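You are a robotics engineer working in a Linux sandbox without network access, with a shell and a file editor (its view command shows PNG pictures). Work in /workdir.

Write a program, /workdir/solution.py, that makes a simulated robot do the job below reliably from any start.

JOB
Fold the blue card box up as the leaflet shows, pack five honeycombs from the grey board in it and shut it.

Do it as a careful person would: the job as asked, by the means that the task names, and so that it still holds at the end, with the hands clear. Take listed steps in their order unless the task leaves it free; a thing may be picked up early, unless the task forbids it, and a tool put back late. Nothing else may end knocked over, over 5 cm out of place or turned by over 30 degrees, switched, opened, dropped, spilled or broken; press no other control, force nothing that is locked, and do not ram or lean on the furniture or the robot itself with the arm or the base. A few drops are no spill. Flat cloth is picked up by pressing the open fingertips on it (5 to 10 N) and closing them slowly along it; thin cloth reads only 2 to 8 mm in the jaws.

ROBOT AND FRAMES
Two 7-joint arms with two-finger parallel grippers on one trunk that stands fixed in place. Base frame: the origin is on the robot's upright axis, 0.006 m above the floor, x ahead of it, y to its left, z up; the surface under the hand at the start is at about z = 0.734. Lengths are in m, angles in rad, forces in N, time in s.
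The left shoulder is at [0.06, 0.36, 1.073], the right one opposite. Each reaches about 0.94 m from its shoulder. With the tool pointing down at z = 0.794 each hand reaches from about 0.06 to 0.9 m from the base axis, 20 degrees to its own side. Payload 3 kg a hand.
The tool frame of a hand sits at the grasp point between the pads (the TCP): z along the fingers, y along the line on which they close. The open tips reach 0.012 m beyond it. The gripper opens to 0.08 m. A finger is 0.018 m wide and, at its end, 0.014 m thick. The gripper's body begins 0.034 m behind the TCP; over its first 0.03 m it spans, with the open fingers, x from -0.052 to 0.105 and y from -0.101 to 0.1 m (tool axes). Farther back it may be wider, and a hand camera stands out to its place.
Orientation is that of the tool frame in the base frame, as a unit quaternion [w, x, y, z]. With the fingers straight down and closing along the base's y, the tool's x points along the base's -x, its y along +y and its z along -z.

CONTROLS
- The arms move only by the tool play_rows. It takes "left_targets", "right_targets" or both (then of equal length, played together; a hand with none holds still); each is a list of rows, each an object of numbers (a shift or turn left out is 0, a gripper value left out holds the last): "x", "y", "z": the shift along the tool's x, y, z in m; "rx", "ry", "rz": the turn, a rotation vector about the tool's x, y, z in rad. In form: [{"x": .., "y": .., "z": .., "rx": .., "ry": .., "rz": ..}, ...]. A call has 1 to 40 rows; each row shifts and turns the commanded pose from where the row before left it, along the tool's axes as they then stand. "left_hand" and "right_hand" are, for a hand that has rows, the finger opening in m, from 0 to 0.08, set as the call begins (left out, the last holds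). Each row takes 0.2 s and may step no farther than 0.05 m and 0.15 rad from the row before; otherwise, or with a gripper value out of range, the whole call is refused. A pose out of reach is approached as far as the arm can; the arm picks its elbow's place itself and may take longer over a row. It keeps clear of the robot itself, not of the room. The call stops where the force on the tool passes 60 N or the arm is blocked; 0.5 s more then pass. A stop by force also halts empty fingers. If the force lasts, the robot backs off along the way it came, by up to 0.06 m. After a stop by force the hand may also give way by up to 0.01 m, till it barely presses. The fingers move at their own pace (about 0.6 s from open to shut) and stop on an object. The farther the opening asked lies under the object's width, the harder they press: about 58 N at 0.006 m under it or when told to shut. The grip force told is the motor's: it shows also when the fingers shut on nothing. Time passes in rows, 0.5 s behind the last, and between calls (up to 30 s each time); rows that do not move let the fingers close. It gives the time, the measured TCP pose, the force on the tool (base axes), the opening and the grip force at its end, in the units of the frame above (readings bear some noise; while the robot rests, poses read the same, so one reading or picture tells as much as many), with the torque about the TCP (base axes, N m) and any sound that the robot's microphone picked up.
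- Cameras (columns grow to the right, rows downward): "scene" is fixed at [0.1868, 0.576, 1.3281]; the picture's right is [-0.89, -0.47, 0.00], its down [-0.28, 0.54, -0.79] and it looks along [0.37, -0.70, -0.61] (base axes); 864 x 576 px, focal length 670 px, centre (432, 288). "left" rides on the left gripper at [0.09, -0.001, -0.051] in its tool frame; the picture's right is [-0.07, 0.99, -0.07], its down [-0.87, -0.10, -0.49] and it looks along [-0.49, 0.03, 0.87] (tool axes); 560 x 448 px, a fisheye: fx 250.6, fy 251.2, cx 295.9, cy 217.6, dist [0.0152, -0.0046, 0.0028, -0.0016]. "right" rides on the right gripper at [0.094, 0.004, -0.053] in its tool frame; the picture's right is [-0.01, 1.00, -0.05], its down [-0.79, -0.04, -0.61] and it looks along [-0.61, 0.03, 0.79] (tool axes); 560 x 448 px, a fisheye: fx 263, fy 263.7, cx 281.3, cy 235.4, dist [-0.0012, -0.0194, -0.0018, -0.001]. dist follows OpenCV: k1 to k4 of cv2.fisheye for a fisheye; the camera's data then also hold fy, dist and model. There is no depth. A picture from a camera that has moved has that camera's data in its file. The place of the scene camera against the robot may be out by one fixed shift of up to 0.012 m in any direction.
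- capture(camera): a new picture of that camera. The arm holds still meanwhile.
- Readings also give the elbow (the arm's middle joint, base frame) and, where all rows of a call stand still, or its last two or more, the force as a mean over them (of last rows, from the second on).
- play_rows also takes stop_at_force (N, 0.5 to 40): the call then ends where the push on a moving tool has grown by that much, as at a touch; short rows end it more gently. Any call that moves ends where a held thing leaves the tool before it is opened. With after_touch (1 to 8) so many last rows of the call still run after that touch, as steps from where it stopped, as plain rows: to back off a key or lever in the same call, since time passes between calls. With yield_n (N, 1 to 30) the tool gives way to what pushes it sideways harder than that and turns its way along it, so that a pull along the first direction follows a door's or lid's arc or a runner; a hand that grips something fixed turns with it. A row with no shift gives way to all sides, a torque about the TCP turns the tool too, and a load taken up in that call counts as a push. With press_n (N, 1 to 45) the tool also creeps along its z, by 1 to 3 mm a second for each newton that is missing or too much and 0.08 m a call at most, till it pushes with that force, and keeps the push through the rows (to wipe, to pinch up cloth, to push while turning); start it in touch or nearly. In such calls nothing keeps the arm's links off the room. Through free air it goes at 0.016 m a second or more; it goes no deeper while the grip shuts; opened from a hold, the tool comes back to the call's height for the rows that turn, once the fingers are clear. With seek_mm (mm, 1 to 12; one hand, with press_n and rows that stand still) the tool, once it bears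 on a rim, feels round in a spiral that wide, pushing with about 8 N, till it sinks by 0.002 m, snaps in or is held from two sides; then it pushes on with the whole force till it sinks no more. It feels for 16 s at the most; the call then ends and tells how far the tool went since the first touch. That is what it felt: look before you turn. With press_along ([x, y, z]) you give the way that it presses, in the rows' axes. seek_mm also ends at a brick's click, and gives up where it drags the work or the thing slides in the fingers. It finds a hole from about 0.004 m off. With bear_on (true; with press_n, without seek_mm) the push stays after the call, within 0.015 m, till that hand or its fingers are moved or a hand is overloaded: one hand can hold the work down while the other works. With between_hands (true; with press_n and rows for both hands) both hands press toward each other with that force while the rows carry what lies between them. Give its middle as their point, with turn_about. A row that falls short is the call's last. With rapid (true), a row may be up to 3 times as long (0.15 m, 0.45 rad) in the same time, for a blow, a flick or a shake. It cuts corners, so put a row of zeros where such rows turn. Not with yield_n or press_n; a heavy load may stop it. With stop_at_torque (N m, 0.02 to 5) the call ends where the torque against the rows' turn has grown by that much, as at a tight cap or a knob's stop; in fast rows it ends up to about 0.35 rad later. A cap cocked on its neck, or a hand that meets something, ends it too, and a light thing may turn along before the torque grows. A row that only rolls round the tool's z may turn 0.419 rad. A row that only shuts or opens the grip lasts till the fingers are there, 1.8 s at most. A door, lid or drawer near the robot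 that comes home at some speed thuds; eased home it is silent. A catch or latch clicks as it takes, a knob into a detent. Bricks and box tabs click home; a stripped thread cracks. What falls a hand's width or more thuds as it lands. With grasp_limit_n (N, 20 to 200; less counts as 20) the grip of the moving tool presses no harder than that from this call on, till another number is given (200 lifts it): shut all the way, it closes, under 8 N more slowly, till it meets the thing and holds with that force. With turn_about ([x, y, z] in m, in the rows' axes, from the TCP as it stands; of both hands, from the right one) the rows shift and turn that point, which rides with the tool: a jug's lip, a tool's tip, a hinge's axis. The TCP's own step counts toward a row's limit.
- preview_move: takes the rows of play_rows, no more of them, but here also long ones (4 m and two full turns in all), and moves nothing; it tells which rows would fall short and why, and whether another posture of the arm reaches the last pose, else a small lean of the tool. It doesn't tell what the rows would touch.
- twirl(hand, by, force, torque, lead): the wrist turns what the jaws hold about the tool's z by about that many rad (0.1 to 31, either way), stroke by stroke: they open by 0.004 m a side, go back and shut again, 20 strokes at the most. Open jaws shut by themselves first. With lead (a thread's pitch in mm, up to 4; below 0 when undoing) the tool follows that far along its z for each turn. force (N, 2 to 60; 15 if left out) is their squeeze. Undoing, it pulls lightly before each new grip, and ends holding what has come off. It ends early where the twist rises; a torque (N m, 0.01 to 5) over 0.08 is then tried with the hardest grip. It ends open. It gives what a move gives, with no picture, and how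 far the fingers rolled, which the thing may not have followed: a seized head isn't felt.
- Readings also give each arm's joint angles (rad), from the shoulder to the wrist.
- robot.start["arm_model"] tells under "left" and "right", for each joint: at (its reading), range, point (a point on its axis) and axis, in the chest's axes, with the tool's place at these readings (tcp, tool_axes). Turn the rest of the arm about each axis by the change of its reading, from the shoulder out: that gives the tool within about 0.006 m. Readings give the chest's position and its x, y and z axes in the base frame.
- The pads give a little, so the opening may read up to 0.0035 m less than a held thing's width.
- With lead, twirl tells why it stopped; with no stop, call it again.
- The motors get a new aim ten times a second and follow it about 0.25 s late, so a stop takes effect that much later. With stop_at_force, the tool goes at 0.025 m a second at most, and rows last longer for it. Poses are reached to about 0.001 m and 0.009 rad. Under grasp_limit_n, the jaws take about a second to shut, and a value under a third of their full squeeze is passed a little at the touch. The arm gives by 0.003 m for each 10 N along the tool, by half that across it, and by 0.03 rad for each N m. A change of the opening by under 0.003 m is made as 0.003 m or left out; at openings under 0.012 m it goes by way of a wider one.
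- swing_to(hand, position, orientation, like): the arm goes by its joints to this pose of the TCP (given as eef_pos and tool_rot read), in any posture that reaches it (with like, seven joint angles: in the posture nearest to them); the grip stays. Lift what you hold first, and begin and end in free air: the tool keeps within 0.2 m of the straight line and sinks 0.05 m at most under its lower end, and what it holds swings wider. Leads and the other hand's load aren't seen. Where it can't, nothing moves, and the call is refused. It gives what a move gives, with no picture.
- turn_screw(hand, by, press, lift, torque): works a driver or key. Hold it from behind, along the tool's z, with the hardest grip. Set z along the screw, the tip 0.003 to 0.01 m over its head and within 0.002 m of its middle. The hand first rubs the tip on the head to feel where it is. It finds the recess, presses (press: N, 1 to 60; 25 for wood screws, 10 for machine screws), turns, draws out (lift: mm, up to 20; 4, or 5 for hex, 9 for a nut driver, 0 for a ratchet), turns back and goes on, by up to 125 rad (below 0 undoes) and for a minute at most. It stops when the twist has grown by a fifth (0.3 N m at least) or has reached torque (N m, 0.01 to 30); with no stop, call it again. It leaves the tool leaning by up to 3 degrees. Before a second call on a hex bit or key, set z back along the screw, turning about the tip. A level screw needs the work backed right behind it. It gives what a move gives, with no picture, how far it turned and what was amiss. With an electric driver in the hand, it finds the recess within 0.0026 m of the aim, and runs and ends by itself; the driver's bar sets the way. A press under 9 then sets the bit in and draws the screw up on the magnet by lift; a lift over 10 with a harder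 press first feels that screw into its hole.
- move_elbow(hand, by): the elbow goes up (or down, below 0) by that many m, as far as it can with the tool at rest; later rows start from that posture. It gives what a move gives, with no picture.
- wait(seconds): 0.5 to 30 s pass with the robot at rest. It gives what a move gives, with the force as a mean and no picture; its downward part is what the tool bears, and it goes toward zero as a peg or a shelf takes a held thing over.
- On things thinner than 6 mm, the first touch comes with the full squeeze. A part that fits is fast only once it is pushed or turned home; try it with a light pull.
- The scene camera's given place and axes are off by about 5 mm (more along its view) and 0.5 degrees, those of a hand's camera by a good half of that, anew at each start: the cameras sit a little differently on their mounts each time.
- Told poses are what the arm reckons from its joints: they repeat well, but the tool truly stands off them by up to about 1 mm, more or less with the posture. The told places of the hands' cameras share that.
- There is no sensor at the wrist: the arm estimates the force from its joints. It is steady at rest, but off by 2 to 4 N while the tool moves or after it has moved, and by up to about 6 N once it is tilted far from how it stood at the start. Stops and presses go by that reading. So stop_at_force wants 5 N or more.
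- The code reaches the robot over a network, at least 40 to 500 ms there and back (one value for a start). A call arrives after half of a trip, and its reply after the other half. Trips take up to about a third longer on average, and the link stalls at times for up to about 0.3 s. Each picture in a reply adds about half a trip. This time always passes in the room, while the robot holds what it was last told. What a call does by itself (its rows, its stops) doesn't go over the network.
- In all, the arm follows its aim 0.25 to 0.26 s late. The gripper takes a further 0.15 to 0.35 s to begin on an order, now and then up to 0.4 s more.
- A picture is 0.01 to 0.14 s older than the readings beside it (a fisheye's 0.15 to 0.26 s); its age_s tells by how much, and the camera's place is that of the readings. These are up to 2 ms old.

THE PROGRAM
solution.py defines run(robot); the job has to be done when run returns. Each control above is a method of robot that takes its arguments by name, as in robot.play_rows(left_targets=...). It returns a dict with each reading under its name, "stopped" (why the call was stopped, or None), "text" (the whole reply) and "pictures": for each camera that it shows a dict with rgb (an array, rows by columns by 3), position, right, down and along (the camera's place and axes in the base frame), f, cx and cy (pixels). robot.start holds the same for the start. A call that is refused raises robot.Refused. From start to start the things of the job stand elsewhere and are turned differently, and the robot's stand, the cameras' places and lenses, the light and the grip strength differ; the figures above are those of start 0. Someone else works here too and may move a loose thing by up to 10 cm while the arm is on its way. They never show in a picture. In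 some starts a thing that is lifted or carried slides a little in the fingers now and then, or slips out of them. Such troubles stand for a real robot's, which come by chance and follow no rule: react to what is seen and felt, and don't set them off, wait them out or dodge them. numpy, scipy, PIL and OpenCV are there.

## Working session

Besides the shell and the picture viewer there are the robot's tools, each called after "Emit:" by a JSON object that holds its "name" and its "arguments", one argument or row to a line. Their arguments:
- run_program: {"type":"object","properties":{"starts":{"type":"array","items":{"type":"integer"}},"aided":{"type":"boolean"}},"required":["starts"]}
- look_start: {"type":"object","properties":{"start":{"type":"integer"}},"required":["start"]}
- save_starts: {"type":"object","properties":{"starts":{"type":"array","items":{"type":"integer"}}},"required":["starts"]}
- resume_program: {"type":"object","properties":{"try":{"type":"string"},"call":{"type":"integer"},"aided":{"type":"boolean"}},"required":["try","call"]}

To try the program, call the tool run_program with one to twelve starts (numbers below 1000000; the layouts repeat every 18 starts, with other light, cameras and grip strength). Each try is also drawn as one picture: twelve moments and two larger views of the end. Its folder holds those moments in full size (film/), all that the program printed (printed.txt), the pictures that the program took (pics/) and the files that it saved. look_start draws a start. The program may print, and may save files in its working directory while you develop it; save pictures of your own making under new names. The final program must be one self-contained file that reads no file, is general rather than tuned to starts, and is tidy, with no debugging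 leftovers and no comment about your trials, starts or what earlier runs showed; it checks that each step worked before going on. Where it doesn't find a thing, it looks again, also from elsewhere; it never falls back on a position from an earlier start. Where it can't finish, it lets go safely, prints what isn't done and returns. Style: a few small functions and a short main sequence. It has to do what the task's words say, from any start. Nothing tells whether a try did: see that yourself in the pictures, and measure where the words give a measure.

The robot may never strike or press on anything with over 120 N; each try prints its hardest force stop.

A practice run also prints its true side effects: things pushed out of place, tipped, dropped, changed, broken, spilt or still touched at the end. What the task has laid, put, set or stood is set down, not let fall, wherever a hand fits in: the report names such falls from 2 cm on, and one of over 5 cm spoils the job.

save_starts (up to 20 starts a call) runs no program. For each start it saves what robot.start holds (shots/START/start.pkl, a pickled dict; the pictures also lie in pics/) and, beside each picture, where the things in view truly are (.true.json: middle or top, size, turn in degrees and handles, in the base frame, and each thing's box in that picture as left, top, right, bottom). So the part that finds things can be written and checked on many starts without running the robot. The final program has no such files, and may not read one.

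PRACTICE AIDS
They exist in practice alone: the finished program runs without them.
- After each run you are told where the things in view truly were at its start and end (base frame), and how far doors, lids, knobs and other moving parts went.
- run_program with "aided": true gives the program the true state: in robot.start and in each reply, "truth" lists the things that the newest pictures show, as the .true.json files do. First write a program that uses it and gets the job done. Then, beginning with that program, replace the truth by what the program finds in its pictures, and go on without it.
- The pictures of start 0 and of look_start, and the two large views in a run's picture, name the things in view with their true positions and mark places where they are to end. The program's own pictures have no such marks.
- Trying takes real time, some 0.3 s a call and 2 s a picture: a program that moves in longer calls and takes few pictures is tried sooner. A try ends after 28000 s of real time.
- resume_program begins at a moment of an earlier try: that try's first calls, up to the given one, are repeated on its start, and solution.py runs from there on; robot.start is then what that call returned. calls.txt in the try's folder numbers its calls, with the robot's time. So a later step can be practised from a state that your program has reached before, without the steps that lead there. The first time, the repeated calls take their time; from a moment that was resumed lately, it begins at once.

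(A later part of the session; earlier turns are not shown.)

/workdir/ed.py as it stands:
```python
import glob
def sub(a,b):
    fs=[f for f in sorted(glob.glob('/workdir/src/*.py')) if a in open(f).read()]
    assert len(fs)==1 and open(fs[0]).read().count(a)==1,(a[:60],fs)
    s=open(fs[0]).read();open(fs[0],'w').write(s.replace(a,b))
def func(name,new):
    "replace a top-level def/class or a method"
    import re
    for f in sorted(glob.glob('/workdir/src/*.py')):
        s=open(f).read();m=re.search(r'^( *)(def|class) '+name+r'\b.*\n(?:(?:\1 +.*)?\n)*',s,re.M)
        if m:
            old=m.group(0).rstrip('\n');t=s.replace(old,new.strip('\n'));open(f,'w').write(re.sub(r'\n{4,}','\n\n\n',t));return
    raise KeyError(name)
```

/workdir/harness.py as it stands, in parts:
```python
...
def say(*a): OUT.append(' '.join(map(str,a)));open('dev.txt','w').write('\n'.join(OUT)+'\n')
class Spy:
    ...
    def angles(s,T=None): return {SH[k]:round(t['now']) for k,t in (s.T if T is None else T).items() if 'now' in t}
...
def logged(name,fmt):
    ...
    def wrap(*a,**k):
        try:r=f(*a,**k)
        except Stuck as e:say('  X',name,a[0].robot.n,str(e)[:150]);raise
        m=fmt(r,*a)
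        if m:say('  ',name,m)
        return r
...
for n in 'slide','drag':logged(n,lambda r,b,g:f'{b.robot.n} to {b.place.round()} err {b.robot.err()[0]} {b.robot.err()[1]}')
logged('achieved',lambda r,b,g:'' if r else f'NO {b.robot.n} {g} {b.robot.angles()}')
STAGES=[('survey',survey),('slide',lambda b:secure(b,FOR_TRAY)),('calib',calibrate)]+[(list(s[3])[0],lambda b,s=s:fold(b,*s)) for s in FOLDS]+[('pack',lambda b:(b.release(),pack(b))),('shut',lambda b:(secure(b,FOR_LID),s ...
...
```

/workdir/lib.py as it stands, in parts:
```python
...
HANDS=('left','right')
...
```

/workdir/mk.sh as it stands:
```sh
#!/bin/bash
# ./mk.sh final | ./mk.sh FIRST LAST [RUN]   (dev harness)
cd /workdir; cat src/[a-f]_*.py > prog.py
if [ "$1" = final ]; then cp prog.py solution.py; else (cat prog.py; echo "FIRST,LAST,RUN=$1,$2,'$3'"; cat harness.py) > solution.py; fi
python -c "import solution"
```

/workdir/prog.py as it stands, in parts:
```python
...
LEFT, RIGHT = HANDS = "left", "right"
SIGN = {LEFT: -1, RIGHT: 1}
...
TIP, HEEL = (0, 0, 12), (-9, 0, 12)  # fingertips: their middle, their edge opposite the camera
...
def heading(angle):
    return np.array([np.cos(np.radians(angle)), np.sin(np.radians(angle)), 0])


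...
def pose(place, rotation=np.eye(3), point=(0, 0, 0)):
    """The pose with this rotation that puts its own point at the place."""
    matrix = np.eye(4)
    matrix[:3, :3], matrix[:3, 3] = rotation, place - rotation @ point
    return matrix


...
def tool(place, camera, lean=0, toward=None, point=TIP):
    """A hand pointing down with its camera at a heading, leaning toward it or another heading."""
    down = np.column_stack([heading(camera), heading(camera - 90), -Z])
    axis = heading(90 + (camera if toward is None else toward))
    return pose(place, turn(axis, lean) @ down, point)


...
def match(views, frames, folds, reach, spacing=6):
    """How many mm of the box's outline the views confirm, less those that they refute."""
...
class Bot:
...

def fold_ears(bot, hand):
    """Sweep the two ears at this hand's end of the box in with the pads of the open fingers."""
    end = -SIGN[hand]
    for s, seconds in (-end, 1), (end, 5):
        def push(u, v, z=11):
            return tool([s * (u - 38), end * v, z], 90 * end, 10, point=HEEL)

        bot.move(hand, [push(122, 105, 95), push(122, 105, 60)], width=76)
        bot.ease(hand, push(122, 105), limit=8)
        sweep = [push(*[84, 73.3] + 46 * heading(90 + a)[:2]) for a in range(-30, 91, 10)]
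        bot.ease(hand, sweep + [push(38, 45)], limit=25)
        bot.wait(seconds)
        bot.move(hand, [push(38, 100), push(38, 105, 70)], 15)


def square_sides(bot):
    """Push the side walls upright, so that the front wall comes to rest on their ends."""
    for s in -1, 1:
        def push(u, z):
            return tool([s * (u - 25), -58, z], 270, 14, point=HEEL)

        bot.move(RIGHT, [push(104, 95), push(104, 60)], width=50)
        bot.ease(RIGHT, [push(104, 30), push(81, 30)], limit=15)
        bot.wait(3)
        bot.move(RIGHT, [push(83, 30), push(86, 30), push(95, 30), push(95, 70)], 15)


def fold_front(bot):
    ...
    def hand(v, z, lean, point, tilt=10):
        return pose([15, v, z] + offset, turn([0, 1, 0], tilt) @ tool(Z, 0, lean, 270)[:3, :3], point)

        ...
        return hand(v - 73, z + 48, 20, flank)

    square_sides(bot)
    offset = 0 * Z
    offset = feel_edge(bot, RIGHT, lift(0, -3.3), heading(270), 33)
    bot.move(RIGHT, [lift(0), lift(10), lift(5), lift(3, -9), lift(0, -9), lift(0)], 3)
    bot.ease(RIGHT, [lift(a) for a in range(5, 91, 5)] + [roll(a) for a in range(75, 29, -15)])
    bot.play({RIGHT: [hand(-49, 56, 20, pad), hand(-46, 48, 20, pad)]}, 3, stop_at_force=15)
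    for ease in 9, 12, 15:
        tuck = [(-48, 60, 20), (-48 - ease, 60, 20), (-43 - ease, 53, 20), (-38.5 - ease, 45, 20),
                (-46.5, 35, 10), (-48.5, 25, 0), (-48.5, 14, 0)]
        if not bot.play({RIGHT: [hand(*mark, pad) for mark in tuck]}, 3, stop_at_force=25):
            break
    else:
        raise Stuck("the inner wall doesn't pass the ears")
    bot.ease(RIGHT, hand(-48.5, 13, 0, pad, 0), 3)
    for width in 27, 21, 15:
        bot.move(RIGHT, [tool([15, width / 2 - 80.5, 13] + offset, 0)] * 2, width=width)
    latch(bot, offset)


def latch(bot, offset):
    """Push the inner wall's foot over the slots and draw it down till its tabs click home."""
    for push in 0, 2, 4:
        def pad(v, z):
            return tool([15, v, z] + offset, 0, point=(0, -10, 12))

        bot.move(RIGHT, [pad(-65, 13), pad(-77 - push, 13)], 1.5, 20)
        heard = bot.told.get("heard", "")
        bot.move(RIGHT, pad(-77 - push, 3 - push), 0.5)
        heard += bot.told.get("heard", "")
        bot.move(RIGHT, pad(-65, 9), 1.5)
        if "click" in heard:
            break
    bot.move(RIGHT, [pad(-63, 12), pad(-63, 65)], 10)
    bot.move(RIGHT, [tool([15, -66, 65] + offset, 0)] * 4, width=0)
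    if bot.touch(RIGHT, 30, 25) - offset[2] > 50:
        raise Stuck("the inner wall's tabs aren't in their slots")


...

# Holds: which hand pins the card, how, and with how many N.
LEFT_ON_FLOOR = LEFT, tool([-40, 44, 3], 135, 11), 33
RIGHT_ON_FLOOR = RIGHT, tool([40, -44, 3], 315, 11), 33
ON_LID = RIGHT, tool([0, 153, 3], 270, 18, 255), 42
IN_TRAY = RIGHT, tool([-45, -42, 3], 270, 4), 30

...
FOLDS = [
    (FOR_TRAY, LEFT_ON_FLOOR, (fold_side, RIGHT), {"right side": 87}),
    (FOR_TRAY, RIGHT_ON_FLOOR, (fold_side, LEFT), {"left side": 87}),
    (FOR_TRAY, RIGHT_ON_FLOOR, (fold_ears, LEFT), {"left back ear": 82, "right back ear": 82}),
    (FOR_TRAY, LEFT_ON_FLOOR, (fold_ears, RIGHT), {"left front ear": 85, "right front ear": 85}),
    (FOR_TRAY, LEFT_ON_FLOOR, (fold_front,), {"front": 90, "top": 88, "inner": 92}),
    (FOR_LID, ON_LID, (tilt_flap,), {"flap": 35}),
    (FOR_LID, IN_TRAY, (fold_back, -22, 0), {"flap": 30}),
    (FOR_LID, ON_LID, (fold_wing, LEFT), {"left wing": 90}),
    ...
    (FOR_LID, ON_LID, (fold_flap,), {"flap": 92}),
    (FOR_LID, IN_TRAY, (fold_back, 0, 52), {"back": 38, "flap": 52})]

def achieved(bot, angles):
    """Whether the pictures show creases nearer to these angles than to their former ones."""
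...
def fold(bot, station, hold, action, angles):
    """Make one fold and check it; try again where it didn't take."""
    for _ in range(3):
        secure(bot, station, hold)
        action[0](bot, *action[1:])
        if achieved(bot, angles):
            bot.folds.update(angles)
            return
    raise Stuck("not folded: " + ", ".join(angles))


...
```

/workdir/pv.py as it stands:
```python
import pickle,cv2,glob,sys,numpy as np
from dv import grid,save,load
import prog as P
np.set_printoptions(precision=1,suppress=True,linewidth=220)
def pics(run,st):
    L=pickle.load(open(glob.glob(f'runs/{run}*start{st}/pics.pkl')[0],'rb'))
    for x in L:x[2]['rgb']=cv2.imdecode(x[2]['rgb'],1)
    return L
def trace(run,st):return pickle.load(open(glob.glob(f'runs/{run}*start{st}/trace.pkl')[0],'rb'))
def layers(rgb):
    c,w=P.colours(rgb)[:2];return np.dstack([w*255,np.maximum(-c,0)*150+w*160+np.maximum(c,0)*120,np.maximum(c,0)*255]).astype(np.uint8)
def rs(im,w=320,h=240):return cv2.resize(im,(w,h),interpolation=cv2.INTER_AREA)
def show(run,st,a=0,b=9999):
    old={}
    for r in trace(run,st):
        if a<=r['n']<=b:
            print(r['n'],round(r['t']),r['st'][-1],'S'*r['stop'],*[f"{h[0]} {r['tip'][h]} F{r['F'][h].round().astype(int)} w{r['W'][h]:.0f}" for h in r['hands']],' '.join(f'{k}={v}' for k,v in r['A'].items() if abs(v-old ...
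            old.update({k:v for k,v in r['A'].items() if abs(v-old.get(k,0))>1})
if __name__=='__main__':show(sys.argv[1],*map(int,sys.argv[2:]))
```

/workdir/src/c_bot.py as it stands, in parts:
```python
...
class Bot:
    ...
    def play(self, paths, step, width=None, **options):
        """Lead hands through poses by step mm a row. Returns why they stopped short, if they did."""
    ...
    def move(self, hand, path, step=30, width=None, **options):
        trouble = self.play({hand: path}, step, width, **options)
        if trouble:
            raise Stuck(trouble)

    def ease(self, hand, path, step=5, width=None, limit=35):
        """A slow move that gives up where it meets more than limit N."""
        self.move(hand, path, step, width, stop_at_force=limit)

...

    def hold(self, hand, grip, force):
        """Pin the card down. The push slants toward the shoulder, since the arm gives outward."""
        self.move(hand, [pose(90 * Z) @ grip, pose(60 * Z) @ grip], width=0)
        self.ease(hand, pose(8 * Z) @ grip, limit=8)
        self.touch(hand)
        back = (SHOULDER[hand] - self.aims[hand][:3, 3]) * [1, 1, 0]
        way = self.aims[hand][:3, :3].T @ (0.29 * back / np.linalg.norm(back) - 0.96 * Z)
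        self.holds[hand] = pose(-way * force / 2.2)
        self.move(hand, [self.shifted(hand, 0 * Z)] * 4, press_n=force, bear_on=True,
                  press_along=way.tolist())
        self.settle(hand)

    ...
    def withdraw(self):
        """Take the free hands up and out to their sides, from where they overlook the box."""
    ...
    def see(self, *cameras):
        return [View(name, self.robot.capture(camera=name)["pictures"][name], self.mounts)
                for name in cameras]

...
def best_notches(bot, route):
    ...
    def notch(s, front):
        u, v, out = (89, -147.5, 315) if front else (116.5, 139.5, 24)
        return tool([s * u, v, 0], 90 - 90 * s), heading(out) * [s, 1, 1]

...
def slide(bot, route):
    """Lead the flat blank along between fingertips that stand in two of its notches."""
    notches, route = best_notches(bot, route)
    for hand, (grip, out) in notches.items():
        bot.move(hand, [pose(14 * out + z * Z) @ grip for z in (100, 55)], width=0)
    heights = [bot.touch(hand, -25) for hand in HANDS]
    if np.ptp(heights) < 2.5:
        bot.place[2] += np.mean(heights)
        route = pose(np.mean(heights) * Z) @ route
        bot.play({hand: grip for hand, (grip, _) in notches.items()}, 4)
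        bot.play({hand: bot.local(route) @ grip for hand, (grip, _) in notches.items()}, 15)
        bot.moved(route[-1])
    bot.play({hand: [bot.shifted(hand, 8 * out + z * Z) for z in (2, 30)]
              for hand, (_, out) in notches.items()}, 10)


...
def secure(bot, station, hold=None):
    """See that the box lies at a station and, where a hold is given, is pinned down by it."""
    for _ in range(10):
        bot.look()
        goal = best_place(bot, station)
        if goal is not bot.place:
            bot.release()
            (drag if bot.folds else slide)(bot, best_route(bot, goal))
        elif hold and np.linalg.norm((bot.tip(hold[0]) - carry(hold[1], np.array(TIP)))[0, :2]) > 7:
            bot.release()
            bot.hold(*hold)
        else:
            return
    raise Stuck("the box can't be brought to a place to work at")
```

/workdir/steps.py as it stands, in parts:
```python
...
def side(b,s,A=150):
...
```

```bash
cd /workdir; for d in runs/048*; do echo $d; cat $d/dev.txt; done
```

```text
runs/048_start13
0 survey call 10 t 17 err [ 0.   1.5 -2.9] 0.3  clr 195 l7 hand 6
   slide 18 to [ 505. -125.  744. -140.] err [-0.1  1.5 -2.9] 0.3
   slide 28 to [ 505. -125.  744. -140.] err [-0.3  1.5 -2.9] 0.4
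   slide 38 to [ 505. -125.  744. -140.] err [-0.3  1.4 -2.9] 0.3
   slide 48 to [ 505. -125.  744. -140.] err [ 0.4  1.5 -2.9] 0.4
   slide 58 to [ 505. -125.  744. -140.] err [-0.2  1.4 -2.9] 0.4
   slide 68 to [ 505. -125.  744. -140.] err [-0.1  1.4 -2.9] 0.4
   slide 78 to [ 505. -125.  744. -140.] err [-0.2  1.5 -2.9] 0.4
   slide 88 to [ 505. -125.  744. -140.] err [-0.2  1.5 -2.9] 0.4
   slide 98 to [ 505. -125.  744. -140.] err [ 0.1  1.6 -2.9] 0.4
   slide 108 to [ 505. -125.  744. -140.] err [-0.1  1.4 -2.9] 0.3
1 slide call 108 t 234 err [-0.1  1.4 -2.9] 0.3  clr 183 bump hand 64
FAILED Stuck("the box can't be brought to a place to work at") ['<lambda>:890', 'secure:518']
runs/048_start3
0 survey call 10 t 17 err [ 0.2  2.2 -2.2] -0.3  clr 273 hand hand 7
   slide 20 to [455. 285. 737. -19.] err [-62.5  23.5  -0.7] 22.2
   slide 32 to [454. 304. 737. -20.] err [-3.3 -1.2 -0.5] 0.6
   slide 45 to [510. 280. 737. -45.] err [-1.4  1.4 -0.6] 1.0
1 slide call 50 t 125 err [-0.6  1.6 -0.6] 0.4  clr 133 wrist bump 31
2 calib call 71 t 156 err [-0.8  1.  -0.6] 0.3  clr 87 hand hand 62
3 right side call 90 t 206 err [-5.2 -3.2 -0.6] -2.6 RS=83 RBE=-2 RFE=-2 clr 52 hand hand 86
4 left side call 110 t 254 err [ 3.   2.4 -0.6] -2.8 LBE=-12 LS=86 LFE=-12 clr 55 hand hand 106
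5 left back ear call 125 t 294 err [-3.8  0.4 -0.6] -1.0 RS=80 RBE=78 LBE=75 LS=81 clr 18 hand hand 115
6 left front ear call 148 t 346 err [-2.4 -0.7 -0.6] -0.4 RS=73 RFE=76 LS=78 LFE=75 clr 21 hand hand 138
  ! 179 latch:631 {'heard': 'click, click'}
7 front call 187 t 451 err [-2.6 -3.1 -0.6] -1.1 RS=89 RFE=90 FW=89 WT=88 IW=92 LS=89 LFE=90 clr 7 wrist bump 154
   drag 196 to [460. 190. 737. -20.] err [-1.4  3.8 -0.6] 0.0
8 flap call 217 t 505 err [-1.2  0.1 -0.6] -0.0 FLAP=36 clr 41 palm bump 202
9 flap call 240 t 556 err [-0.3  5.2 -0.6] -0.1 BW=13 WT=86 LID=7 FLAP=26 clr 42 hand l7 233
  X drag 247 stopped in row 8 (right hand): the force on the tool changed by as much as was asked; the commanded pose now lies on the row's line, as far along as t
10 left wing call 247 t 567 err [-21.   42.   -0.6] -15.1 LID=18 clr 115 hand l7 244
FAILED Stuck("stopped in row 8 (right hand): the force on the tool changed by as m ['<lambda>:890', 'fold:825', 'secure:512', 'wrap:882', 'drag:496', 'ease:328', 'move:324']
runs/048_start6
0 survey call 10 t 17 err [ 0.2 -0.7  1.1] 0.4  clr 272 hand hand 7
   slide 20 to [516. 151. 735. -19.] err [-3.3 -0.4 -0.1] 0.7
   slide 33 to [530. 150. 734. -35.] err [-1.1  1.6  0.1] 1.0
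1 slide call 38 t 92 err [ 0.8 -0.4  0.1] 0.1  clr 148 wrist bump 19
2 calib call 59 t 123 err [ 0.3  0.6 -0. ] 0.1  clr 106 l7 hand 39
   achieved NO 78 {'right side': 87} {'RFE': 0, 'RS': 6, 'WT': 0, 'FW': 0, 'IW': 0, 'RBE': 0, 'LFE': 0, 'RW': 0, 'LID': 0, 'BW': 0, 'FLAP': 0, 'LW': 0, 'LS': 0, 'LBE': 0}
3 right side call 90 t 206 err [-4.7 -5.5 -0. ] -5.0 RS=82 clr 51 hand hand 73
4 left side call 110 t 253 err [ 7.6  2.5 -0. ] -4.0 LFE=-5 LS=84 LBE=-5 clr 53 palm hand 106
5 left back ear call 125 t 294 err [ 0.7 -0.1 -0. ] -0.2 RS=79 RBE=75 LS=79 LBE=78 clr 17 hand hand 120
   drag 142 to [530. 150. 735. -35.] err [-0.8 -0.6 -0. ] 0.0
6 left front ear call 165 t 378 err [ 1.4 -0.5 -0. ] 0.2 RFE=74 RS=73 LFE=75 clr 19 hand hand 155
  ! 194 latch:633 {'heard': 'click, click'}
7 front call 201 t 471 err [-1.4 -2.6 -0. ] -1.5 RFE=90 RS=89 WT=89 FW=89 IW=90 LFE=90 LS=89 clr 10 l7 hand 198
   drag 210 to [540. 100. 735. -10.] err [-1.7  3.8 -0. ] 0.0
8 flap call 231 t 526 err [ 0.2 -2.4 -0. ] -0.1 FLAP=34 clr 39 hand l6 216
   achieved NO 254 {'flap': 30} {'RFE': 90, 'RS': 89, 'WT': 89, 'FW': 89, 'IW': 90, 'RBE': 75, 'LFE': 90, 'RW': 0, 'LID': 6, 'BW': 5, 'FLAP': 28, 'LW': 0, 'LS': 89, 'LBE': 78}
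9 flap call 276 t 613 err [ 2.6  8.9 -0. ] 1.3 LID=2 BW=6 FLAP=15 clr 45 hand l7 247
FAILED Stuck("the flap isn't between the fingers") ['<lambda>:890', 'fold:826', 'fold_back:669']
runs/048_start8
0 survey call 10 t 19 err [ 1.4  1.2 -3.6] -0.3  clr 271 hand hand 7
   slide 21 to [560. 130. 745. -40.] err [-1.2  2.9 -0.6] 1.0
1 slide call 26 t 65 err [ 0.4  1.3 -0.6] -0.0  clr 182 hand hand 18
2 calib call 47 t 102 err [ 0.   0.6 -0.4] -0.3  clr 105 hand hand 38
3 right side call 66 t 156 err [-1.6 -0.6 -0.4] -0.3 RS=85 RFE=-10 RBE=-10 clr 53 hand hand 62
4 left side call 86 t 207 err [ 2.   0.4 -0.4] -1.7 LS=87 LFE=-16 LBE=-16 clr 53 hand hand 82
5 left back ear call 101 t 251 err [-3.8  0.1 -0.4] -1.7 LS=80 LBE=76 RS=81 RBE=77 clr 19 hand hand 91
6 left front ear call 124 t 307 err [-0.8  0.8 -0.4] 0.4 LFE=77 RS=77 RFE=75 clr 21 hand hand 114
  ! 154 latch:635 {'stopped': 'stopped in row 7 (right hand): the held thing left the tool; the commanded pose is now the measured one'}
7 front call 154 t 396 err [-4.5 -7.9 -0.4] -4.8 LS=90 FW=89 LFE=90 WT=76 IW=93 RS=90 RFE=90 clr 20 hand hand 145
FAILED Stuck('stopped in row 7 (right hand): the held thing left the tool; the com ['<lambda>:890', 'fold:826', 'fold_front:622', 'latch:635', 'move:324']
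```

```bash
cd /workdir && python pv.py 048 3 15 20 | cut -c1-150; python pv.py 048 13 15 17| cut -c1-100; python pv.py 048 6 71 74| cut -c1-120; python pv.py 048 6 83 86| cut -c1-120; echo; python pv.py 048 8 130 154 | cut -c1-170; echo; python pv.py 048 6 186 198 | cut -c1-170; echo;  python pv.py 048 3 227 237| cut -c1-170
```

```text
15 33 slide:480  r [ -98.5 -157.9   54.4] F[0 0 0] w0  e [ 0.5  1.8 -2.2] -0.3
16 38 touch:335 S l [127.6 144.6  -1.4] F[-1  1  3] w0  e [ 0.5  1.8 -2.2] -0.3
17 42 touch:335 S r [ -97.6 -158.3   -1.7] F[0 0 1] w0  e [ 0.5  1.8 -2.2] -0.3
18 44 slide:485  l [116.3 139.7   0.4] F[0 1 1] w0 r [ -89.7 -147.7   -0.4] F[ 0 -1  2] w0  e
19 49 slide:486  l [227.5  51.4   0. ] F[-2  1  1] w0 r [ -90.5 -102.9   -0.2] F[ 0 -1  0] w0  e [15.  34.9 -0.7] -6.3
20 50 slide:488  l [123.8 142.8  29.5] F[-3  0  0] w0 r [ -95.1 -153.6   29.6] F[ 0 -1 -1] w0  e [-62.5  23.5  -0.7] 22.2
15 31 slide:480  r [128.7 144.8  54.5] F[ 1 -3  1] w0  e [-0.1  1.5 -2.9] 0.3
16 36 touch:335 S l [ -98.9 -157.7   -1.8] F[-1  0 -1] w0  e [-0.1  1.5 -2.9] 0.3
17 39 touch:335 S r [128.7 144.7  16.8] F[-1 -1  3] w0  e [-0.1  1.5 -2.9] 0.3
71 149 touch:335 S r [149.2 -46.3   0.4] F[-1  0  1] w0  e
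72 151 feel_edge:531  r [138.2 -45.4   0.7] F[ 3 -4  3] w0  e
73 160 crease:553  r [ 55.9 -44.6  15.9] F[ 1 -1  1] w0 RS=6 e [-2.4 -1.3 -0. ] -0.8
74 167 wait:341   e [-2.4 -1.3 -0. ] -0.8
83 181 touch:335 S r [148.6 -45.3   0.1] F[-1 -3  2] w0 RS=6 e
84 183 feel_edge:531  r [139.  -45.4   0.3] F[ 7 -3  1] w0  e
85 191 crease:553  r [ 59.8 -44.   20.6] F[ 5 -2 10] w0 RS=138 RFE=-7 RBE=-7 e [-5.5 -6.1 -0. ] -5.0
86 199 wait:341  RS=140 RFE=-12 RBE=-12 e [-5.5 -6.1 -0. ] -5.0

130 322 square_sides:587  r [-71.3 -68.   65.6] F[1 0 1] w50 LBE=76 LFE=72 LS=88 RBE=77 RS=77 e
131 324 square_sides:584  r [ 77.3 -68.4  55.5] F[0 0 1] w50 RFE=75 e
132 327 square_sides:585  r [ 56.1 -68.5  24.5] F[6 0 1] w51 RS=92 e
133 331 wait:341   e
134 333 square_sides:587  r [ 68.8 -68.2  64.3] F[1 1 0] w50 RS=86 e
135 336 feel_edge:526  r [  13.1 -212.4   42. ] F[-1  0  4] w33  e
136 339 feel_edge:527  r [  12.9 -212.9    6. ] F[0 0 3] w33  e
137 340 touch:335 S r [  12.5 -212.1    0. ] F[-1  0  1] w33  e
138 342 feel_edge:531  r [  14.8 -200.4    0.6] F[  1 -13   6] w31  e
139 347 fold_front:609  r [  14.8 -200.4   -0.3] F[  1 -14   7] w31  e
140 356 fold_front:610  r [ 13.2 -87.3  71.4] F[-1 -4  3] w33 IW=10 WT=13 FW=94 LS=78 RFE=107 LFE=106 e
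141 358 fold_front:610  r [ 13.3 -66.8  57.3] F[ 0 -4  4] w33 WT=44 IW=12 FW=96 RFE=127 LS=75 LFE=122 e
142 360 fold_front:611 S r [ 13.5 -63.8  52.7] F[-1 -3  7] w33 WT=54 IW=10 RFE=122 LFE=120 RS=76 e
143 363 fold_front:615 S r [ 14.1 -64.   50.3] F[ 1 -5  6] w33 WT=64 FW=93 RFE=110 LS=82 LFE=110 RS=82 e
144 369 fold_front:615  r [ 14.2 -64.3  13.4] F[0 2 4] w34 IW=51 FW=90 WT=98 RFE=90 LS=90 LFE=90 RS=90 e
145 370 fold_front:619  r [ 15.9 -64.4  12.1] F[2 3 4] w34  e
146 371 fold_front:621  r [ 15.8 -66.1  11.7] F[2 5 2] w27 IW=58 e
147 373 fold_front:621  r [ 15.3 -67.2  12.5] F[ 3 11  3] w23 IW=62 WT=96 e
148 374 fold_front:621  r [ 15.  -69.2  13.3] F[ 0 11  4] w20 IW=78 FW=88 WT=86 e
149 377 latch:631  r [ 12.2 -79.2  15.5] F[-4 23  4] w24 IW=80 WT=84 e [-3.7 -5.8 -0.4] -2.8
150 382 latch:633  r [ 12.9 -78.8  11.4] F[-1 17 20] w23 IW=83 WT=82 e [-3.  -6.6 -0.4] -3.8
151 385 latch:635  r [ 14.  -76.3   7.4] F[-1 -3  5] w21  e [-3.  -6.6 -0.4] -3.8
152 388 latch:631  r [ 12.7 -82.2  13.9] F[-4 20  0] w23 IW=89 WT=79 e [-4.5 -7.9 -0.4] -3.8
153 394 latch:633  r [ 13.6 -82.3   7.9] F[ 1 15 15] w23 IW=92 WT=77 e [-4.5 -7.9 -0.4] -4.8
154 396 latch:635 S r [ 14.5 -80.    3.5] F[-1  0  3] w20  e [-4.5 -7.9 -0.4] -4.8

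186 436 fold_front:619  r [ 15.6 -61.8  12.4] F[2 3 1] w33 IW=50 FW=90 WT=97 LBE=78 RFE=90 LS=90 LFE=90 RS=90 e
187 437 fold_front:621  r [ 15.9 -63.7  12.3] F[1 3 2] w26 IW=56 e
188 439 fold_front:621  r [ 15.9 -66.3  12.4] F[0 5 2] w23 IW=62 e
189 441 fold_front:621  r [ 15.  -69.8  13. ] F[-1  1  4] w18 IW=84 WT=82 e
190 443 latch:631  r [ 13.3 -81.7  12.4] F[-3 11  0] w22 IW=104 WT=70 e [-1.1 -4.8 -0. ] -1.5
191 448 latch:633  r [ 14.5 -81.    4. ] F[-1  6  6] w22  e [-1.1 -4.8 -0. ] -1.5
192 451 latch:635  r [ 15.7 -74.    5.9] F[ 2 -8  0] w20 LS=88 RS=88 e [-0.8 -3.4 -0. ] -1.5
193 454 latch:631  r [ 13.8 -84.6  11.5] F[-3  7 -2] w22 IW=109 e [-1.1 -4.8 -0. ] -1.5
194 459 latch:633  r [ 15.2 -84.4   2.9] F[ 0  3 10] w21 IW=100 WT=80 e [-1.1 -4.8 -0. ] -1.5
195 462 latch:635  r [ 15.4 -74.1   4.6] F[ 1 -6  0] w20  e [-0.8 -3.4 -0. ] -1.5
196 464 latch:638  r [ 15.1 -70.1  62. ] F[-3 -1  0] w20 IW=98 e [-1.4 -2.6 -0. ] -1.5
197 465 latch:639  r [ 15.5 -63.   62. ] F[-1 -2  0] w0  e [-1.4 -2.6 -0. ] -1.5
198 468 touch:335 S r [ 15.1 -62.   47.6] F[ 0 -3  6] w0 WT=89 IW=90 e [-1.4 -2.6 -0. ] -1.5

228 522 fold_back:664  l [ 51.1 286.9  58.8] F[0 1 2] w28 IW=92 FW=89 LS=89 WT=88 FLAP=36 LBE=75 RS=90 e [-0.5  3.  -0.6] -0.1
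229 525 fold_back:665  l [ 50.7 287.7  13.7] F[0 1 2] w28  e [-0.5  3.  -0.6] -0.1
230 527 fold_back:666  l [ 50.4 269.6  13.9] F[-1  2  2] w28 FLAP=40 e [-0.5  3.  -0.6] -0.1
231 529 fold_back:667  l [ 50.  268.2  13.5] F[-3 -2  2] w3 FLAP=63 LID=2 e [-0.5  3.  -0.6] -0.1
232 537 fold_back:670  l [ 49.9 110.1 202.1] F[ 1  3 -7] w3 FLAP=0 WT=86 LID=55 LBE=80 e [-0.9  3.9 14.4] -0.1
233 538 fold_back:670  l [ 49.6  89.8 204. ] F[ 1  2 -6] w3 LID=23 LBE=87 e [-0.3  5.2  7.4] -0.1
234 540 wait:341   e [-0.3  5.2  7.4] -0.1
235 546 fold_back:672  l [ 50.6 270.2  15.1] F[-2 -5  2] w3 FLAP=62 LID=5 LBE=75 e [-0.3  5.2 -0.6] -0.1
236 548 fold_back:673  l [ 50.5 270.4  14.6] F[0 1 1] w28 FLAP=26 LID=7 e [-0.3  5.2 -0.6] -0.1
237 552 fold_back:674  l [  0.1 200.3 228.9] F[-3  0  1] w28 BW=13 RBE=78 e [-0.3  5.2 -0.6] -0.1
```

```bash
cd /workdir; python - <<'E'
from ed import *
sub("(89, -147.5, 315) if front else (116.5, 139.5, 24)","(88, -146.5, 315) if front else (114, 139.5, 24)")
sub("pose(14 * out + z * Z)","pose(9 * out + z * Z)")
sub("def hold(self, hand, grip, force):","def hold(self, hand, grip, force, width):")
sub("pose(60 * Z) @ grip], width=0)","pose(60 * Z) @ grip], width=width)")
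sub("135, 11), 33","135, 11), 33, 38");sub("315, 11), 33","315, 11), 33, 38");sub("255), 42","255), 42, 26");sub("tool([-45, -42, 3], 270, 4), 30","tool([-38, -42, 3], 270, 4), 30, 20")
sub("how, and with how many N.","how, with how many N and how wide open.")
func('fold_ears','''
def fold_ears(bot, hand):
    """Sweep the two ears at this hand's end of the box in with the pads of the open fingers."""
    end = -SIGN[hand]
    for s in -end, end:
        def push(u, v, z=11):
            return tool([s * (u - 38), end * v, z], 90 * end, 10, point=HEEL)

        bot.move(hand, [push(122, 105, 95), push(122, 105, 60)], width=76)
        bot.ease(hand, push(122, 105), limit=8)
        sweep = [push(*[84, 73.3] + 46 * heading(90 + a)[:2]) for a in range(-30, 91, 10)]
        bot.ease(hand, sweep + [push(38, 45)] * 15, limit=25)
        bot.move(hand, [push(38, 100), push(38, 105, 70)], 15)
''')
func('square_sides','''
def fold_back_ears(bot):
    """These must end clear of the back wall's crease, so each is also squeezed toward its side."""
    fold_ears(bot, LEFT)
    for s in 1, -1:
        def astride(u, v, z=10):
            return tool([s * u, v, z], 90, 10, point=HEEL)

        bot.move(LEFT, [astride(78, 105, 70), astride(78, 105, 30)], width=42)
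        bot.ease(LEFT, [astride(78, 105), astride(78, 42)], limit=20)
        bot.move(LEFT, [astride(74, 42)] * 35, 1, width=20)
        bot.play({LEFT: astride(74, 95)}, 8, 25)
        bot.move(LEFT, [astride(74, 95), astride(74, 100, 70)], 15)
''')
sub("(fold_ears, LEFT), {\"left back ear\": 82, \"right back ear\": 82}","(fold_back_ears,), {\"left back ear\": 90, \"right back ear\": 90}")
sub('{"left front ear": 85, "right front ear": 85}','{"left front ear": 76, "right front ear": 76}')
sub('{"right side": 87}','{"right side": 85}');sub('{"left side": 87}','{"left side": 85}')
sub("    square_sides(bot)\n","")
sub("for ease in 9, 12, 15:","for ease in 11, 13, 16:")
sub('''    bot.ease(RIGHT, hand(-48.5, 13, 0, pad, 0), 3)
    for width in 27, 21, 15:
        bot.move(RIGHT, [tool([15, width / 2 - 80.5, 13] + offset, 0)] * 2, width=width)
''','''    bot.ease(RIGHT, hand(-48.5, 9, 0, pad, 0), 3)
    for width, z in (27, 10), (21, 12):
        bot.move(RIGHT, [tool([15, width / 2 - 80.5, z] + offset, 0)] * 2, width=width)
''')
sub('''        bot.move(RIGHT, [pad(-65, 13), pad(-77 - push, 13)], 1.5, 20)
        heard = bot.told.get("heard", "")
        bot.move(RIGHT, pad(-77 - push, 3 - push), 0.5)
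        heard += bot.told.get("heard", "")
        bot.move(RIGHT, pad(-65, 9), 1.5)
''','''        heard = ""
        for v, z, step in (-77 - push, 18, 1.5), (-77 - push, 4 - push, 0.6), (-62, 8, 2):
            bot.play({RIGHT: pad(v, z)}, step)
            heard += bot.told.get("heard", "")
''')
sub("point=(0, -10, 12))","point=(0, -10.5, 12))")
sub("[pad(-63, 12), pad(-63, 65)]","[pad(-62, 12), pad(-62, 65)]")
sub('(fold_back, -22, 0), {"flap": 30}','(fold_back, -22, 0), {"back": 10, "lid": 3, "flap": 28}')
sub('{"back": 38, "flap": 52}','{"back": 38, "lid": 3, "flap": 52}')
func('achieved','''
def gauge(bot, angles):
    """Read creases' angles from the pictures; where they can't be seen, the given ones count."""
    bot.withdraw()
    views = bot.see("scene", *(hand for hand in HANDS if hand not in bot.holds))
    bot.folds.update(angles)
    for name, angle in angles.items():
        bot.folds[name] = max(range(angle % 3, 120, 3), key=lambda a: match(
            views, bot.frame, {**bot.folds, name: a}, 5) - 0.7 * abs(a - angle))
    return all(abs(bot.folds[name] - angle) < 25 for name, angle in angles.items())
''')
sub('''        if achieved(bot, angles):
            bot.folds.update(angles)
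''','''        if gauge(bot, angles):
''')
sub('''            bot.hold(*hold)
''','''            bot.hold(*hold)
            if hold is ON_LID:
                bot.folds.update(back=0, lid=0)
''')
sub("(drag if bot.folds else slide)",'(drag if bot.folds.get("right side", 0) > 60 else slide)')
s=open('harness.py').read()
s=s.replace("logged('achieved',lambda r,b,g:'' if r else f'NO {b.robot.n} {g} {b.robot.angles()}')","logged('gauge',lambda r,b,g:'' if max(abs(b.folds[k]-g[k]) for k in g)<10 else f'{r} {b.robot.n} {[b.folds[k] for k in g]}')")
s=s.replace("say('  X',name,a[0].robot.n,str(e)[:150])","say('  X',name,a[0].robot.n,str(e)[:60])")
open('harness.py','w').write(s)
E
./mk.sh 0 15
```

```text
(no output)
```

Emit:
{"name": "run_program", "arguments": {
  "starts": [3,8,13],
  "aided": true
}}

```text
start 3: the program ran to its end; ended at 395 s after 164 calls; force stops 0; side effects: cake box is still touched; cake box front is still touched; cake box inner is still touched; picture: runs/049_start3/film.png
truly, at the start (base frame, m): blue card box middle [0.395, 0.293, 0.738], turned 9.0 degrees; honeycomb middle [0.647, -0.04, 0.765], turned -89.0 degrees; blue card box inside top [0.395, 0.294, 0.74], turned 9.0 degrees; honeycomb middle [0.628, 0.027, 0.765], turned -176.0 degrees; honeycomb middle [0.478, 0.017, 0.765], turned -140.0 degrees; honeycomb middle [0.5, -0.035, 0.765], turned -83.0 degrees; honeycomb middle [0.567, -0.013, 0.765], turned 64.0 degrees; blue card box right side middle [0.498, 0.31, 0.738], turned to 0.0 degrees (shut 90.0, open 0.0); blue card box right back ear middle [0.481, 0.407, 0.738], turned to 0.0 degrees (shut 90.0, open 0.0); blue card box right front ear middle [0.514, 0.209, 0.738], turned to -0.0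 degrees (shut 90.0, open 0.0); blue card box right lid wing middle [0.456, 0.501, 0.738], turned to 0.0 degrees (shut 90.0, open 0.0); blue card box back wall middle [0.379, 0.391, 0.738], turned to -0.0 degrees (shut 90.0, open 0.0); box leaflet middle [0.893, 0.417, 0.869], turned -86.0 degrees; blue card box front wall middle [0.411, 0.195, 0.738], turned to -0.0 degrees (shut 90.0, open 0.0); blue card box wall top middle [0.415, 0.169, 0.738], turned to -0.0 degrees (shut 90.0, open 0.0); blue card box inner wall middle [0.419, 0.144, 0.738], turned to 0.0 degrees (shut 90.0, open 0.0)
truly, at the end (base frame, m): blue card box middle [0.512, 0.278, 0.738], turned -48.0 degrees; blue card box inside top [0.513, 0.279, 0.74], turned -48.0 degrees; honeycomb middle [0.478, 0.017, 0.765], turned -140.0 degrees; blue card box inner wall middle [0.464, 0.235, 0.763], turned to 80.0 degrees (shut 90.0, open 0.0); blue card box front wall middle [0.455, 0.226, 0.761], turned to 89.0 degrees (shut 90.0, open 0.0); blue card box wall top middle [0.457, 0.228, 0.784], turned to 82.5 degrees (shut 90.0, open 0.0); blue card box left back ear middle [0.528, 0.369, 0.761], turned to 88.2 degrees (shut 90.0, open 0.0); blue card box right front ear middle [0.493, 0.189, 0.761], turned to 89.5 degrees (shut 90.0, open 0.0); blue card box back wall middle [0.585, 0.345, 0.738], turned to 0.0 degrees (shut 90.0, open 0.0); blue card box left side middle [0.456, 0.338, 0.761], turned to 89.0 degrees (shut 90.0, open 0.0); blue card box right side middle [0.567, 0.217, 0.761], turned to 88.7 degrees (shut 90.0, open 0.0); blue card box right back ear middle [0.604, 0.285, 0.761], turned to 89.6 degrees (shut 90.0, open 0.0); blue card box lid middle [0.654, 0.408, 0.738], turned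 to -0.0 degrees (shut 90.0, open 0.0); blue card box left lid wing middle [0.593, 0.479, 0.738], turned to 0.0 degrees (shut 90.0, open 0.0); blue card box right lid wing middle [0.72, 0.34, 0.738], turned to 0.0 degrees (shut 90.0, open 0.0); grey board middle [0.562, 0.003, 0.747], turned 94.0 degrees
truly, parts that move: blue card box right side turns from 90 (shut) to 0 (open) degrees: 0 at the start, 0 to 145.3 on the way, 88.7 at the end; blue card box right back ear turns from 90 (shut) to 0 (open) degrees: 0 at the start, -25.8 to 152.9 on the way, 89.6 at the end; blue card box right front ear turns from 90 (shut) to 0 (open) degrees: -0 at the start, -25.9 to 132.9 on the way, 89.5 at the end; blue card box right lid wing turns from 90 (shut) to 0 (open) degrees: 0 at the start, 0 to 0 on the way, 0 at the end; blue card box back wall turns from 90 (shut) to 0 (open) degrees: -0 at the start, -0 to -0 on the way, 0 at the end; blue card box front wall turns from 90 (shut) to 0 (open) degrees: -0 at the start, -0 to 96.6 on the way, 89 at the end; blue card box wall top turns from 90 (shut) to 0 (open) degrees: -0 at the start, -0 to 97.5 on the way, 82.5 at the end; blue card box inner wall turns from 90 (shut) to 0 (open) degrees: 0 at the start, 0 to 93 on the way, 80 at the end
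FAILED Stuck('stopped in row 2

start 8: the program ran to its end; ended at 171 s after 73 calls; force stops 0; side effects: cake box is still touched; cake box right side is still touched; picture: runs/049_start8/film.png
truly, at the start (base frame, m): blue card box middle [0.67, 0.211, 0.746], turned -18.0 degrees; honeycomb middle [0.703, -0.108, 0.771], turned 71.0 degrees; blue card box inside top [0.671, 0.212, 0.747], turned -18.0 degrees; honeycomb middle [0.628, -0.212, 0.771], turned 5.0 degrees; honeycomb middle [0.622, -0.143, 0.771], turned -43.0 degrees; honeycomb middle [0.65, -0.095, 0.771], turned 71.0 degrees; honeycomb middle [0.562, -0.17, 0.771], turned -12.0 degrees; blue card box left side middle [0.571, 0.242, 0.746], turned to 0.0 degrees (shut 90.0, open 0.0); blue card box front wall middle [0.64, 0.116, 0.746], turned to -0.0 degrees (shut 90.0, open 0.0); blue card box left front ear middle [0.54, 0.145, 0.746], turned to -0.0 degrees (shut 90.0, open 0.0); blue card box wall top middle [0.632, 0.091, 0.746], turned to -0.0 degrees (shut 90.0, open 0.0); blue card box inner wall middle [0.624, 0.067, 0.746], turned to 0.0 degrees (shut 90.0, open 0.0); blue card box left back ear middle [0.601, 0.336, 0.746], turned to 0.0 degrees (shut 90.0, open 0.0); blue card box back wall middle [0.7, 0.305, 0.746], turned to -0.0 degrees (shut 90.0, open 0.0); blue card box right side middle [0.769, 0.179, 0.746], turned to 0.0 degrees (shut 90.0, open 0.0); blue card box right front ear middle [0.738, 0.082, 0.746], turned to -0.0 degrees (shut 90.0, open 0.0)
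truly, at the end (base frame, m): blue card box middle [0.559, 0.131, 0.746], turned -40.0 degrees; blue card box inside top [0.56, 0.133, 0.747], turned -40.0 degrees; honeycomb middle [0.65, -0.095, 0.771], turned 71.0 degrees; honeycomb middle [0.562, -0.17, 0.771], turned -12.0 degrees; blue card box right side middle [0.623, 0.078, 0.768], turned to 84.1 degrees (shut 90.0, open 0.0); blue card box right front ear middle [0.562, -0.004, 0.768], turned to -11.6 degrees (shut 90.0, open 0.0); blue card box back wall middle [0.623, 0.208, 0.746], turned to 0.0 degrees (shut 90.0, open 0.0); blue card box left side middle [0.479, 0.198, 0.746], turned to 0.0 degrees (shut 90.0, open 0.0); blue card box left back ear middle [0.542, 0.274, 0.746], turned to 0.1 degrees (shut 90.0, open 0.0); blue card box front wall middle [0.495, 0.055, 0.746], turned to 0.0 degrees (shut 90.0, open 0.0); blue card box wall top middle [0.478, 0.036, 0.746], turned to -0.0 degrees (shut 90.0, open 0.0); blue card box right back ear middle [0.69, 0.15, 0.768], turned to -11.6 degrees (shut 90.0, open 0.0); blue card box inner wall middle [0.462, 0.016, 0.746], turned to 0.0 degrees (shut 90.0, open 0.0); blue card box lid middle [0.683, 0.28, 0.746], turned to -0.0 degrees (shut 90.0, open 0.0); blue card box left front ear middle [0.414, 0.12, 0.746], turned to 0.0 degrees (shut 90.0, open 0.0); blue card box left lid wing middle [0.613, 0.342, 0.746], turned to 0.0 degrees (shut 90.0, open 0.0)
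truly, parts that move: blue card box left side turns from 90 (shut) to 0 (open) degrees: 0 at the start, 0 to 0 on the way, 0 at the end; blue card box front wall turns from 90 (shut) to 0 (open) degrees: -0 at the start, -0 to 0.1 on the way, 0 at the end; blue card box left front ear turns from 90 (shut) to 0 (open) degrees: -0 at the start, -0 to -0 on the way, 0 at the end; blue card box wall top turns from 90 (shut) to 0 (open) degrees: -0 at the start, -0 to -0 on the way, -0 at the end; blue card box inner wall turns from 90 (shut) to 0 (open) degrees: 0 at the start, 0 to 0.1 on the way, 0 at the end; blue card box left back ear turns from 90 (shut) to 0 (open) degrees: 0 at the start, 0 to 0.1 on the way, 0.1 at the end; blue card box back wall turns from 90 (shut) to 0 (open) degrees: -0 at the start, -0 to -0 on the way, 0 at the end; blue card box right side turns from 90 (shut) to 0 (open) degrees: 0 at the start, 0 to 145.7 on the way, 84.1 at the end
FAILED Stuck("stopped in row 6

start 13: the program ran to its end; ended at 241 s after 111 calls; force stops 0; side effects: the hand isn't clear of hex cake; picture: runs/049_start13/film.png
truly, at the start (base frame, m): blue card box middle [0.506, -0.126, 0.743], turned -140.0 degrees; honeycomb middle [0.42, -0.413, 0.769], turned 78.0 degrees; blue card box inside top [0.507, -0.127, 0.745], turned -140.0 degrees; honeycomb middle [0.413, -0.332, 0.769], turned -133.0 degrees; honeycomb middle [0.372, -0.286, 0.769], turned 105.0 degrees; honeycomb middle [0.504, -0.358, 0.769], turned 15.0 degrees; honeycomb middle [0.331, -0.322, 0.769], turned -27.0 degrees; grey board middle [0.403, -0.346, 0.751], turned -127.0 degrees; blue card box left side middle [0.586, -0.059, 0.743], turned to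 0.0 degrees (shut 90.0, open 0.0); blue card box left back ear middle [0.649, -0.135, 0.743], turned to 0.0 degrees (shut 90.0, open 0.0); blue card box left front ear middle [0.521, 0.019, 0.743], turned to -0.0 degrees (shut 90.0, open 0.0); blue card box back wall middle [0.569, -0.202, 0.743], turned to -0.0 degrees (shut 90.0, open 0.0); blue card box front wall middle [0.443, -0.049, 0.743], turned to -0.0 degrees (shut 90.0, open 0.0); blue card box right lid wing middle [0.558, -0.337, 0.743], turned to 0.0 degrees (shut 90.0, open 0.0); blue card box wall top middle [0.426, -0.029, 0.743], turned to -0.0 degrees (shut 90.0, open 0.0); blue card box left lid wing middle [0.703, -0.217, 0.743], turned to 0.0 degrees (shut 90.0, open 0.0)
truly, at the end (base frame, m): blue card box middle [0.506, -0.126, 0.743], turned -140.0 degrees; honeycomb middle [0.42, -0.413, 0.769], turned 78.0 degrees; blue card box inside top [0.507, -0.127, 0.745], turned -140.0 degrees; honeycomb middle [0.413, -0.332, 0.769], turned -133.0 degrees; honeycomb middle [0.373, -0.286, 0.769], turned 105.0 degrees; honeycomb middle [0.505, -0.36, 0.769], turned 15.0 degrees; honeycomb middle [0.331, -0.322, 0.769], turned -27.0 degrees; blue card box left front ear middle [0.521, 0.019, 0.743], turned to -0.0 degrees (shut 90.0, open 0.0); blue card box right back ear middle [0.488, -0.268, 0.743], turned to 0.0 degrees (shut 90.0, open 0.0); blue card box right lid wing middle [0.558, -0.337, 0.743], turned to 0.0 degrees (shut 90.0, open 0.0); blue card box inner wall middle [0.41, -0.009, 0.743], turned to 0.0 degrees (shut 90.0, open 0.0); grey board middle [0.403, -0.346, 0.751], turned -127.0 degrees; blue card box wall top middle [0.426, -0.029, 0.743], turned to -0.0 degrees (shut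 90.0, open 0.0); blue card box front wall middle [0.443, -0.049, 0.743], turned to -0.0 degrees (shut 90.0, open 0.0); blue card box back wall middle [0.569, -0.202, 0.743], turned to -0.0 degrees (shut 90.0, open 0.0); blue card box lid middle [0.629, -0.275, 0.743], turned to 0.0 degrees (shut 90.0, open 0.0)
truly, parts that move: blue card box left side turns from 90 (shut) to 0 (open) degrees: 0 at the start, 0 to 0 on the way, 0 at the end; blue card box left back ear turns from 90 (shut) to 0 (open) degrees: 0 at the start, 0 to 0 on the way, 0 at the end; blue card box left front ear turns from 90 (shut) to 0 (open) degrees: -0 at the start, -0 to -0 on the way, -0 at the end; blue card box back wall turns from 90 (shut) to 0 (open) degrees: -0 at the start, -0 to -0 on the way, -0 at the end; blue card box front wall turns from 90 (shut) to 0 (open) degrees: -0 at the start, -0 to -0 on the way, -0 at the end; blue card box right lid wing turns from 90 (shut) to 0 (open) degrees: 0 at the start, 0 to 0 on the way, 0 at the end; blue card box wall top turns from 90 (shut) to 0 (open) degrees: -0 at the start, -0 to -0 on the way, -0 at the end; blue card box left lid wing turns from 90 (shut) to 0 (open) degrees: 0 at the start, 0 to 0 on the way, 0 at the end
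FAILED Stuck("the box can't be
```

```bash
cd /workdir; for d in runs/049*; do echo $d; cat $d/dev.txt; done
```

```text
runs/049_start13
0 survey call 10 t 17 err [-0.5  1.6 -2.8] 0.5  clr 197 hand palm 6
   slide 18 to [ 505. -125.  744. -140.] err [-0.5  1.6 -2.8] 0.5
   slide 28 to [ 505. -125.  744. -140.] err [-0.7  1.3 -2.8] 0.4
   slide 38 to [ 505. -125.  744. -140.] err [-0.6  1.6 -2.8] 0.4
   slide 48 to [ 505. -125.  744. -140.] err [-0.7  1.4 -2.8] 0.4
   slide 58 to [ 505. -125.  744. -140.] err [-0.6  1.3 -2.8] 0.5
   slide 68 to [ 505. -125.  744. -140.] err [-0.6  1.3 -2.8] 0.5
   slide 78 to [ 505. -125.  744. -140.] err [-0.8  1.4 -2.8] 0.5
   slide 88 to [ 505. -125.  744. -140.] err [-0.6  1.5 -2.8] 0.5
   slide 98 to [ 505. -125.  744. -140.] err [-0.4  1.6 -2.8] 0.5
   slide 108 to [ 505. -125.  744. -140.] err [-0.6  1.4 -2.8] 0.5
1 slide call 108 t 241 err [-0.6  1.4 -2.8] 0.5  clr 178 bump palm 14
FAILED Stuck("the box can't be brought to a place to work at") ['<lambda>:889', 'secure:520']
runs/049_start3
0 survey call 10 t 17 err [ 0.3  2.2 -2.2] -0.3  clr 273 hand hand 7
   slide 20 to [455. 285. 737. -19.] err [-2.4  0.  -0.8] 0.2
   slide 33 to [510. 280. 737. -45.] err [-0.   1.4 -0.6] 0.0
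1 slide call 38 t 95 err [-0.6  2.3 -0.6] -0.2  clr 134 wrist bump 19
2 calib call 59 t 127 err [-1.3  0.9 -0.6] -0.1  clr 88 hand hand 50
3 right side call 78 t 181 err [-3.7  0.2 -0.6] 0.0 RS=86 RBE=-11 RFE=-11 clr 50 hand palm 74
   gauge True 98 [109]
4 left side call 98 t 228 err [ 2.9  2.2 -0.6] -1.8 RS=82 LBE=-13 LS=86 LFE=-12 clr 54 hand hand 94
   gauge True 123 [78, 102]
5 left back ear call 123 t 304 err [-4.4  1.2 -0.6] -1.4 RS=79 RBE=90 LBE=88 clr 18 hand hand 113
6 left front ear call 146 t 356 err [-1.5  0.5 -0.6] -0.2 RS=77 RFE=76 LS=79 LFE=76 clr 18 hand hand 137
  ! 161 fold_front:623 {'stopped': 'stopped in row 2 (right hand): the held thing left the tool; the commanded pose is now the measured one'}
7 front call 161 t 395 err [-1.8  1.5 -0.6] -0.1 RS=89 RFE=90 FW=90 WT=75 IW=92 LS=89 LFE=90 clr 21 hand hand 159
FAILED Stuck('stopped in row 2 (right hand): the held thing left the tool; the com ['<lambda>:889', 'fold:826', 'fold_front:623', 'move:324']
runs/049_start8
0 survey call 10 t 18 err [ 1.3  1.1 -3.6] -0.3  clr 274 hand hand 7
   slide 21 to [560. 130. 745. -40.] err [ 0.1  1.4 -0.5] 0.0
1 slide call 26 t 66 err [ 0.7  1.3 -0.5] -0.2  clr 179 hand hand 18
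2 calib call 47 t 102 err [ 0.8  1.  -0.4] -0.4  clr 105 l7 hand 27
   gauge False 66 [118]
3 right side call 70 t 170 err [ 1.   0.6 -0.4] -0.2 RS=84 RFE=-12 RBE=-12 clr 54 hand hand 62
FAILED Stuck("stopped in row 6 (right hand): the force on the tool changed by as m ['<lambda>:889', 'fold:826', 'fold_side:562', 'crease:554', 'ease:328', 'move:324']
```

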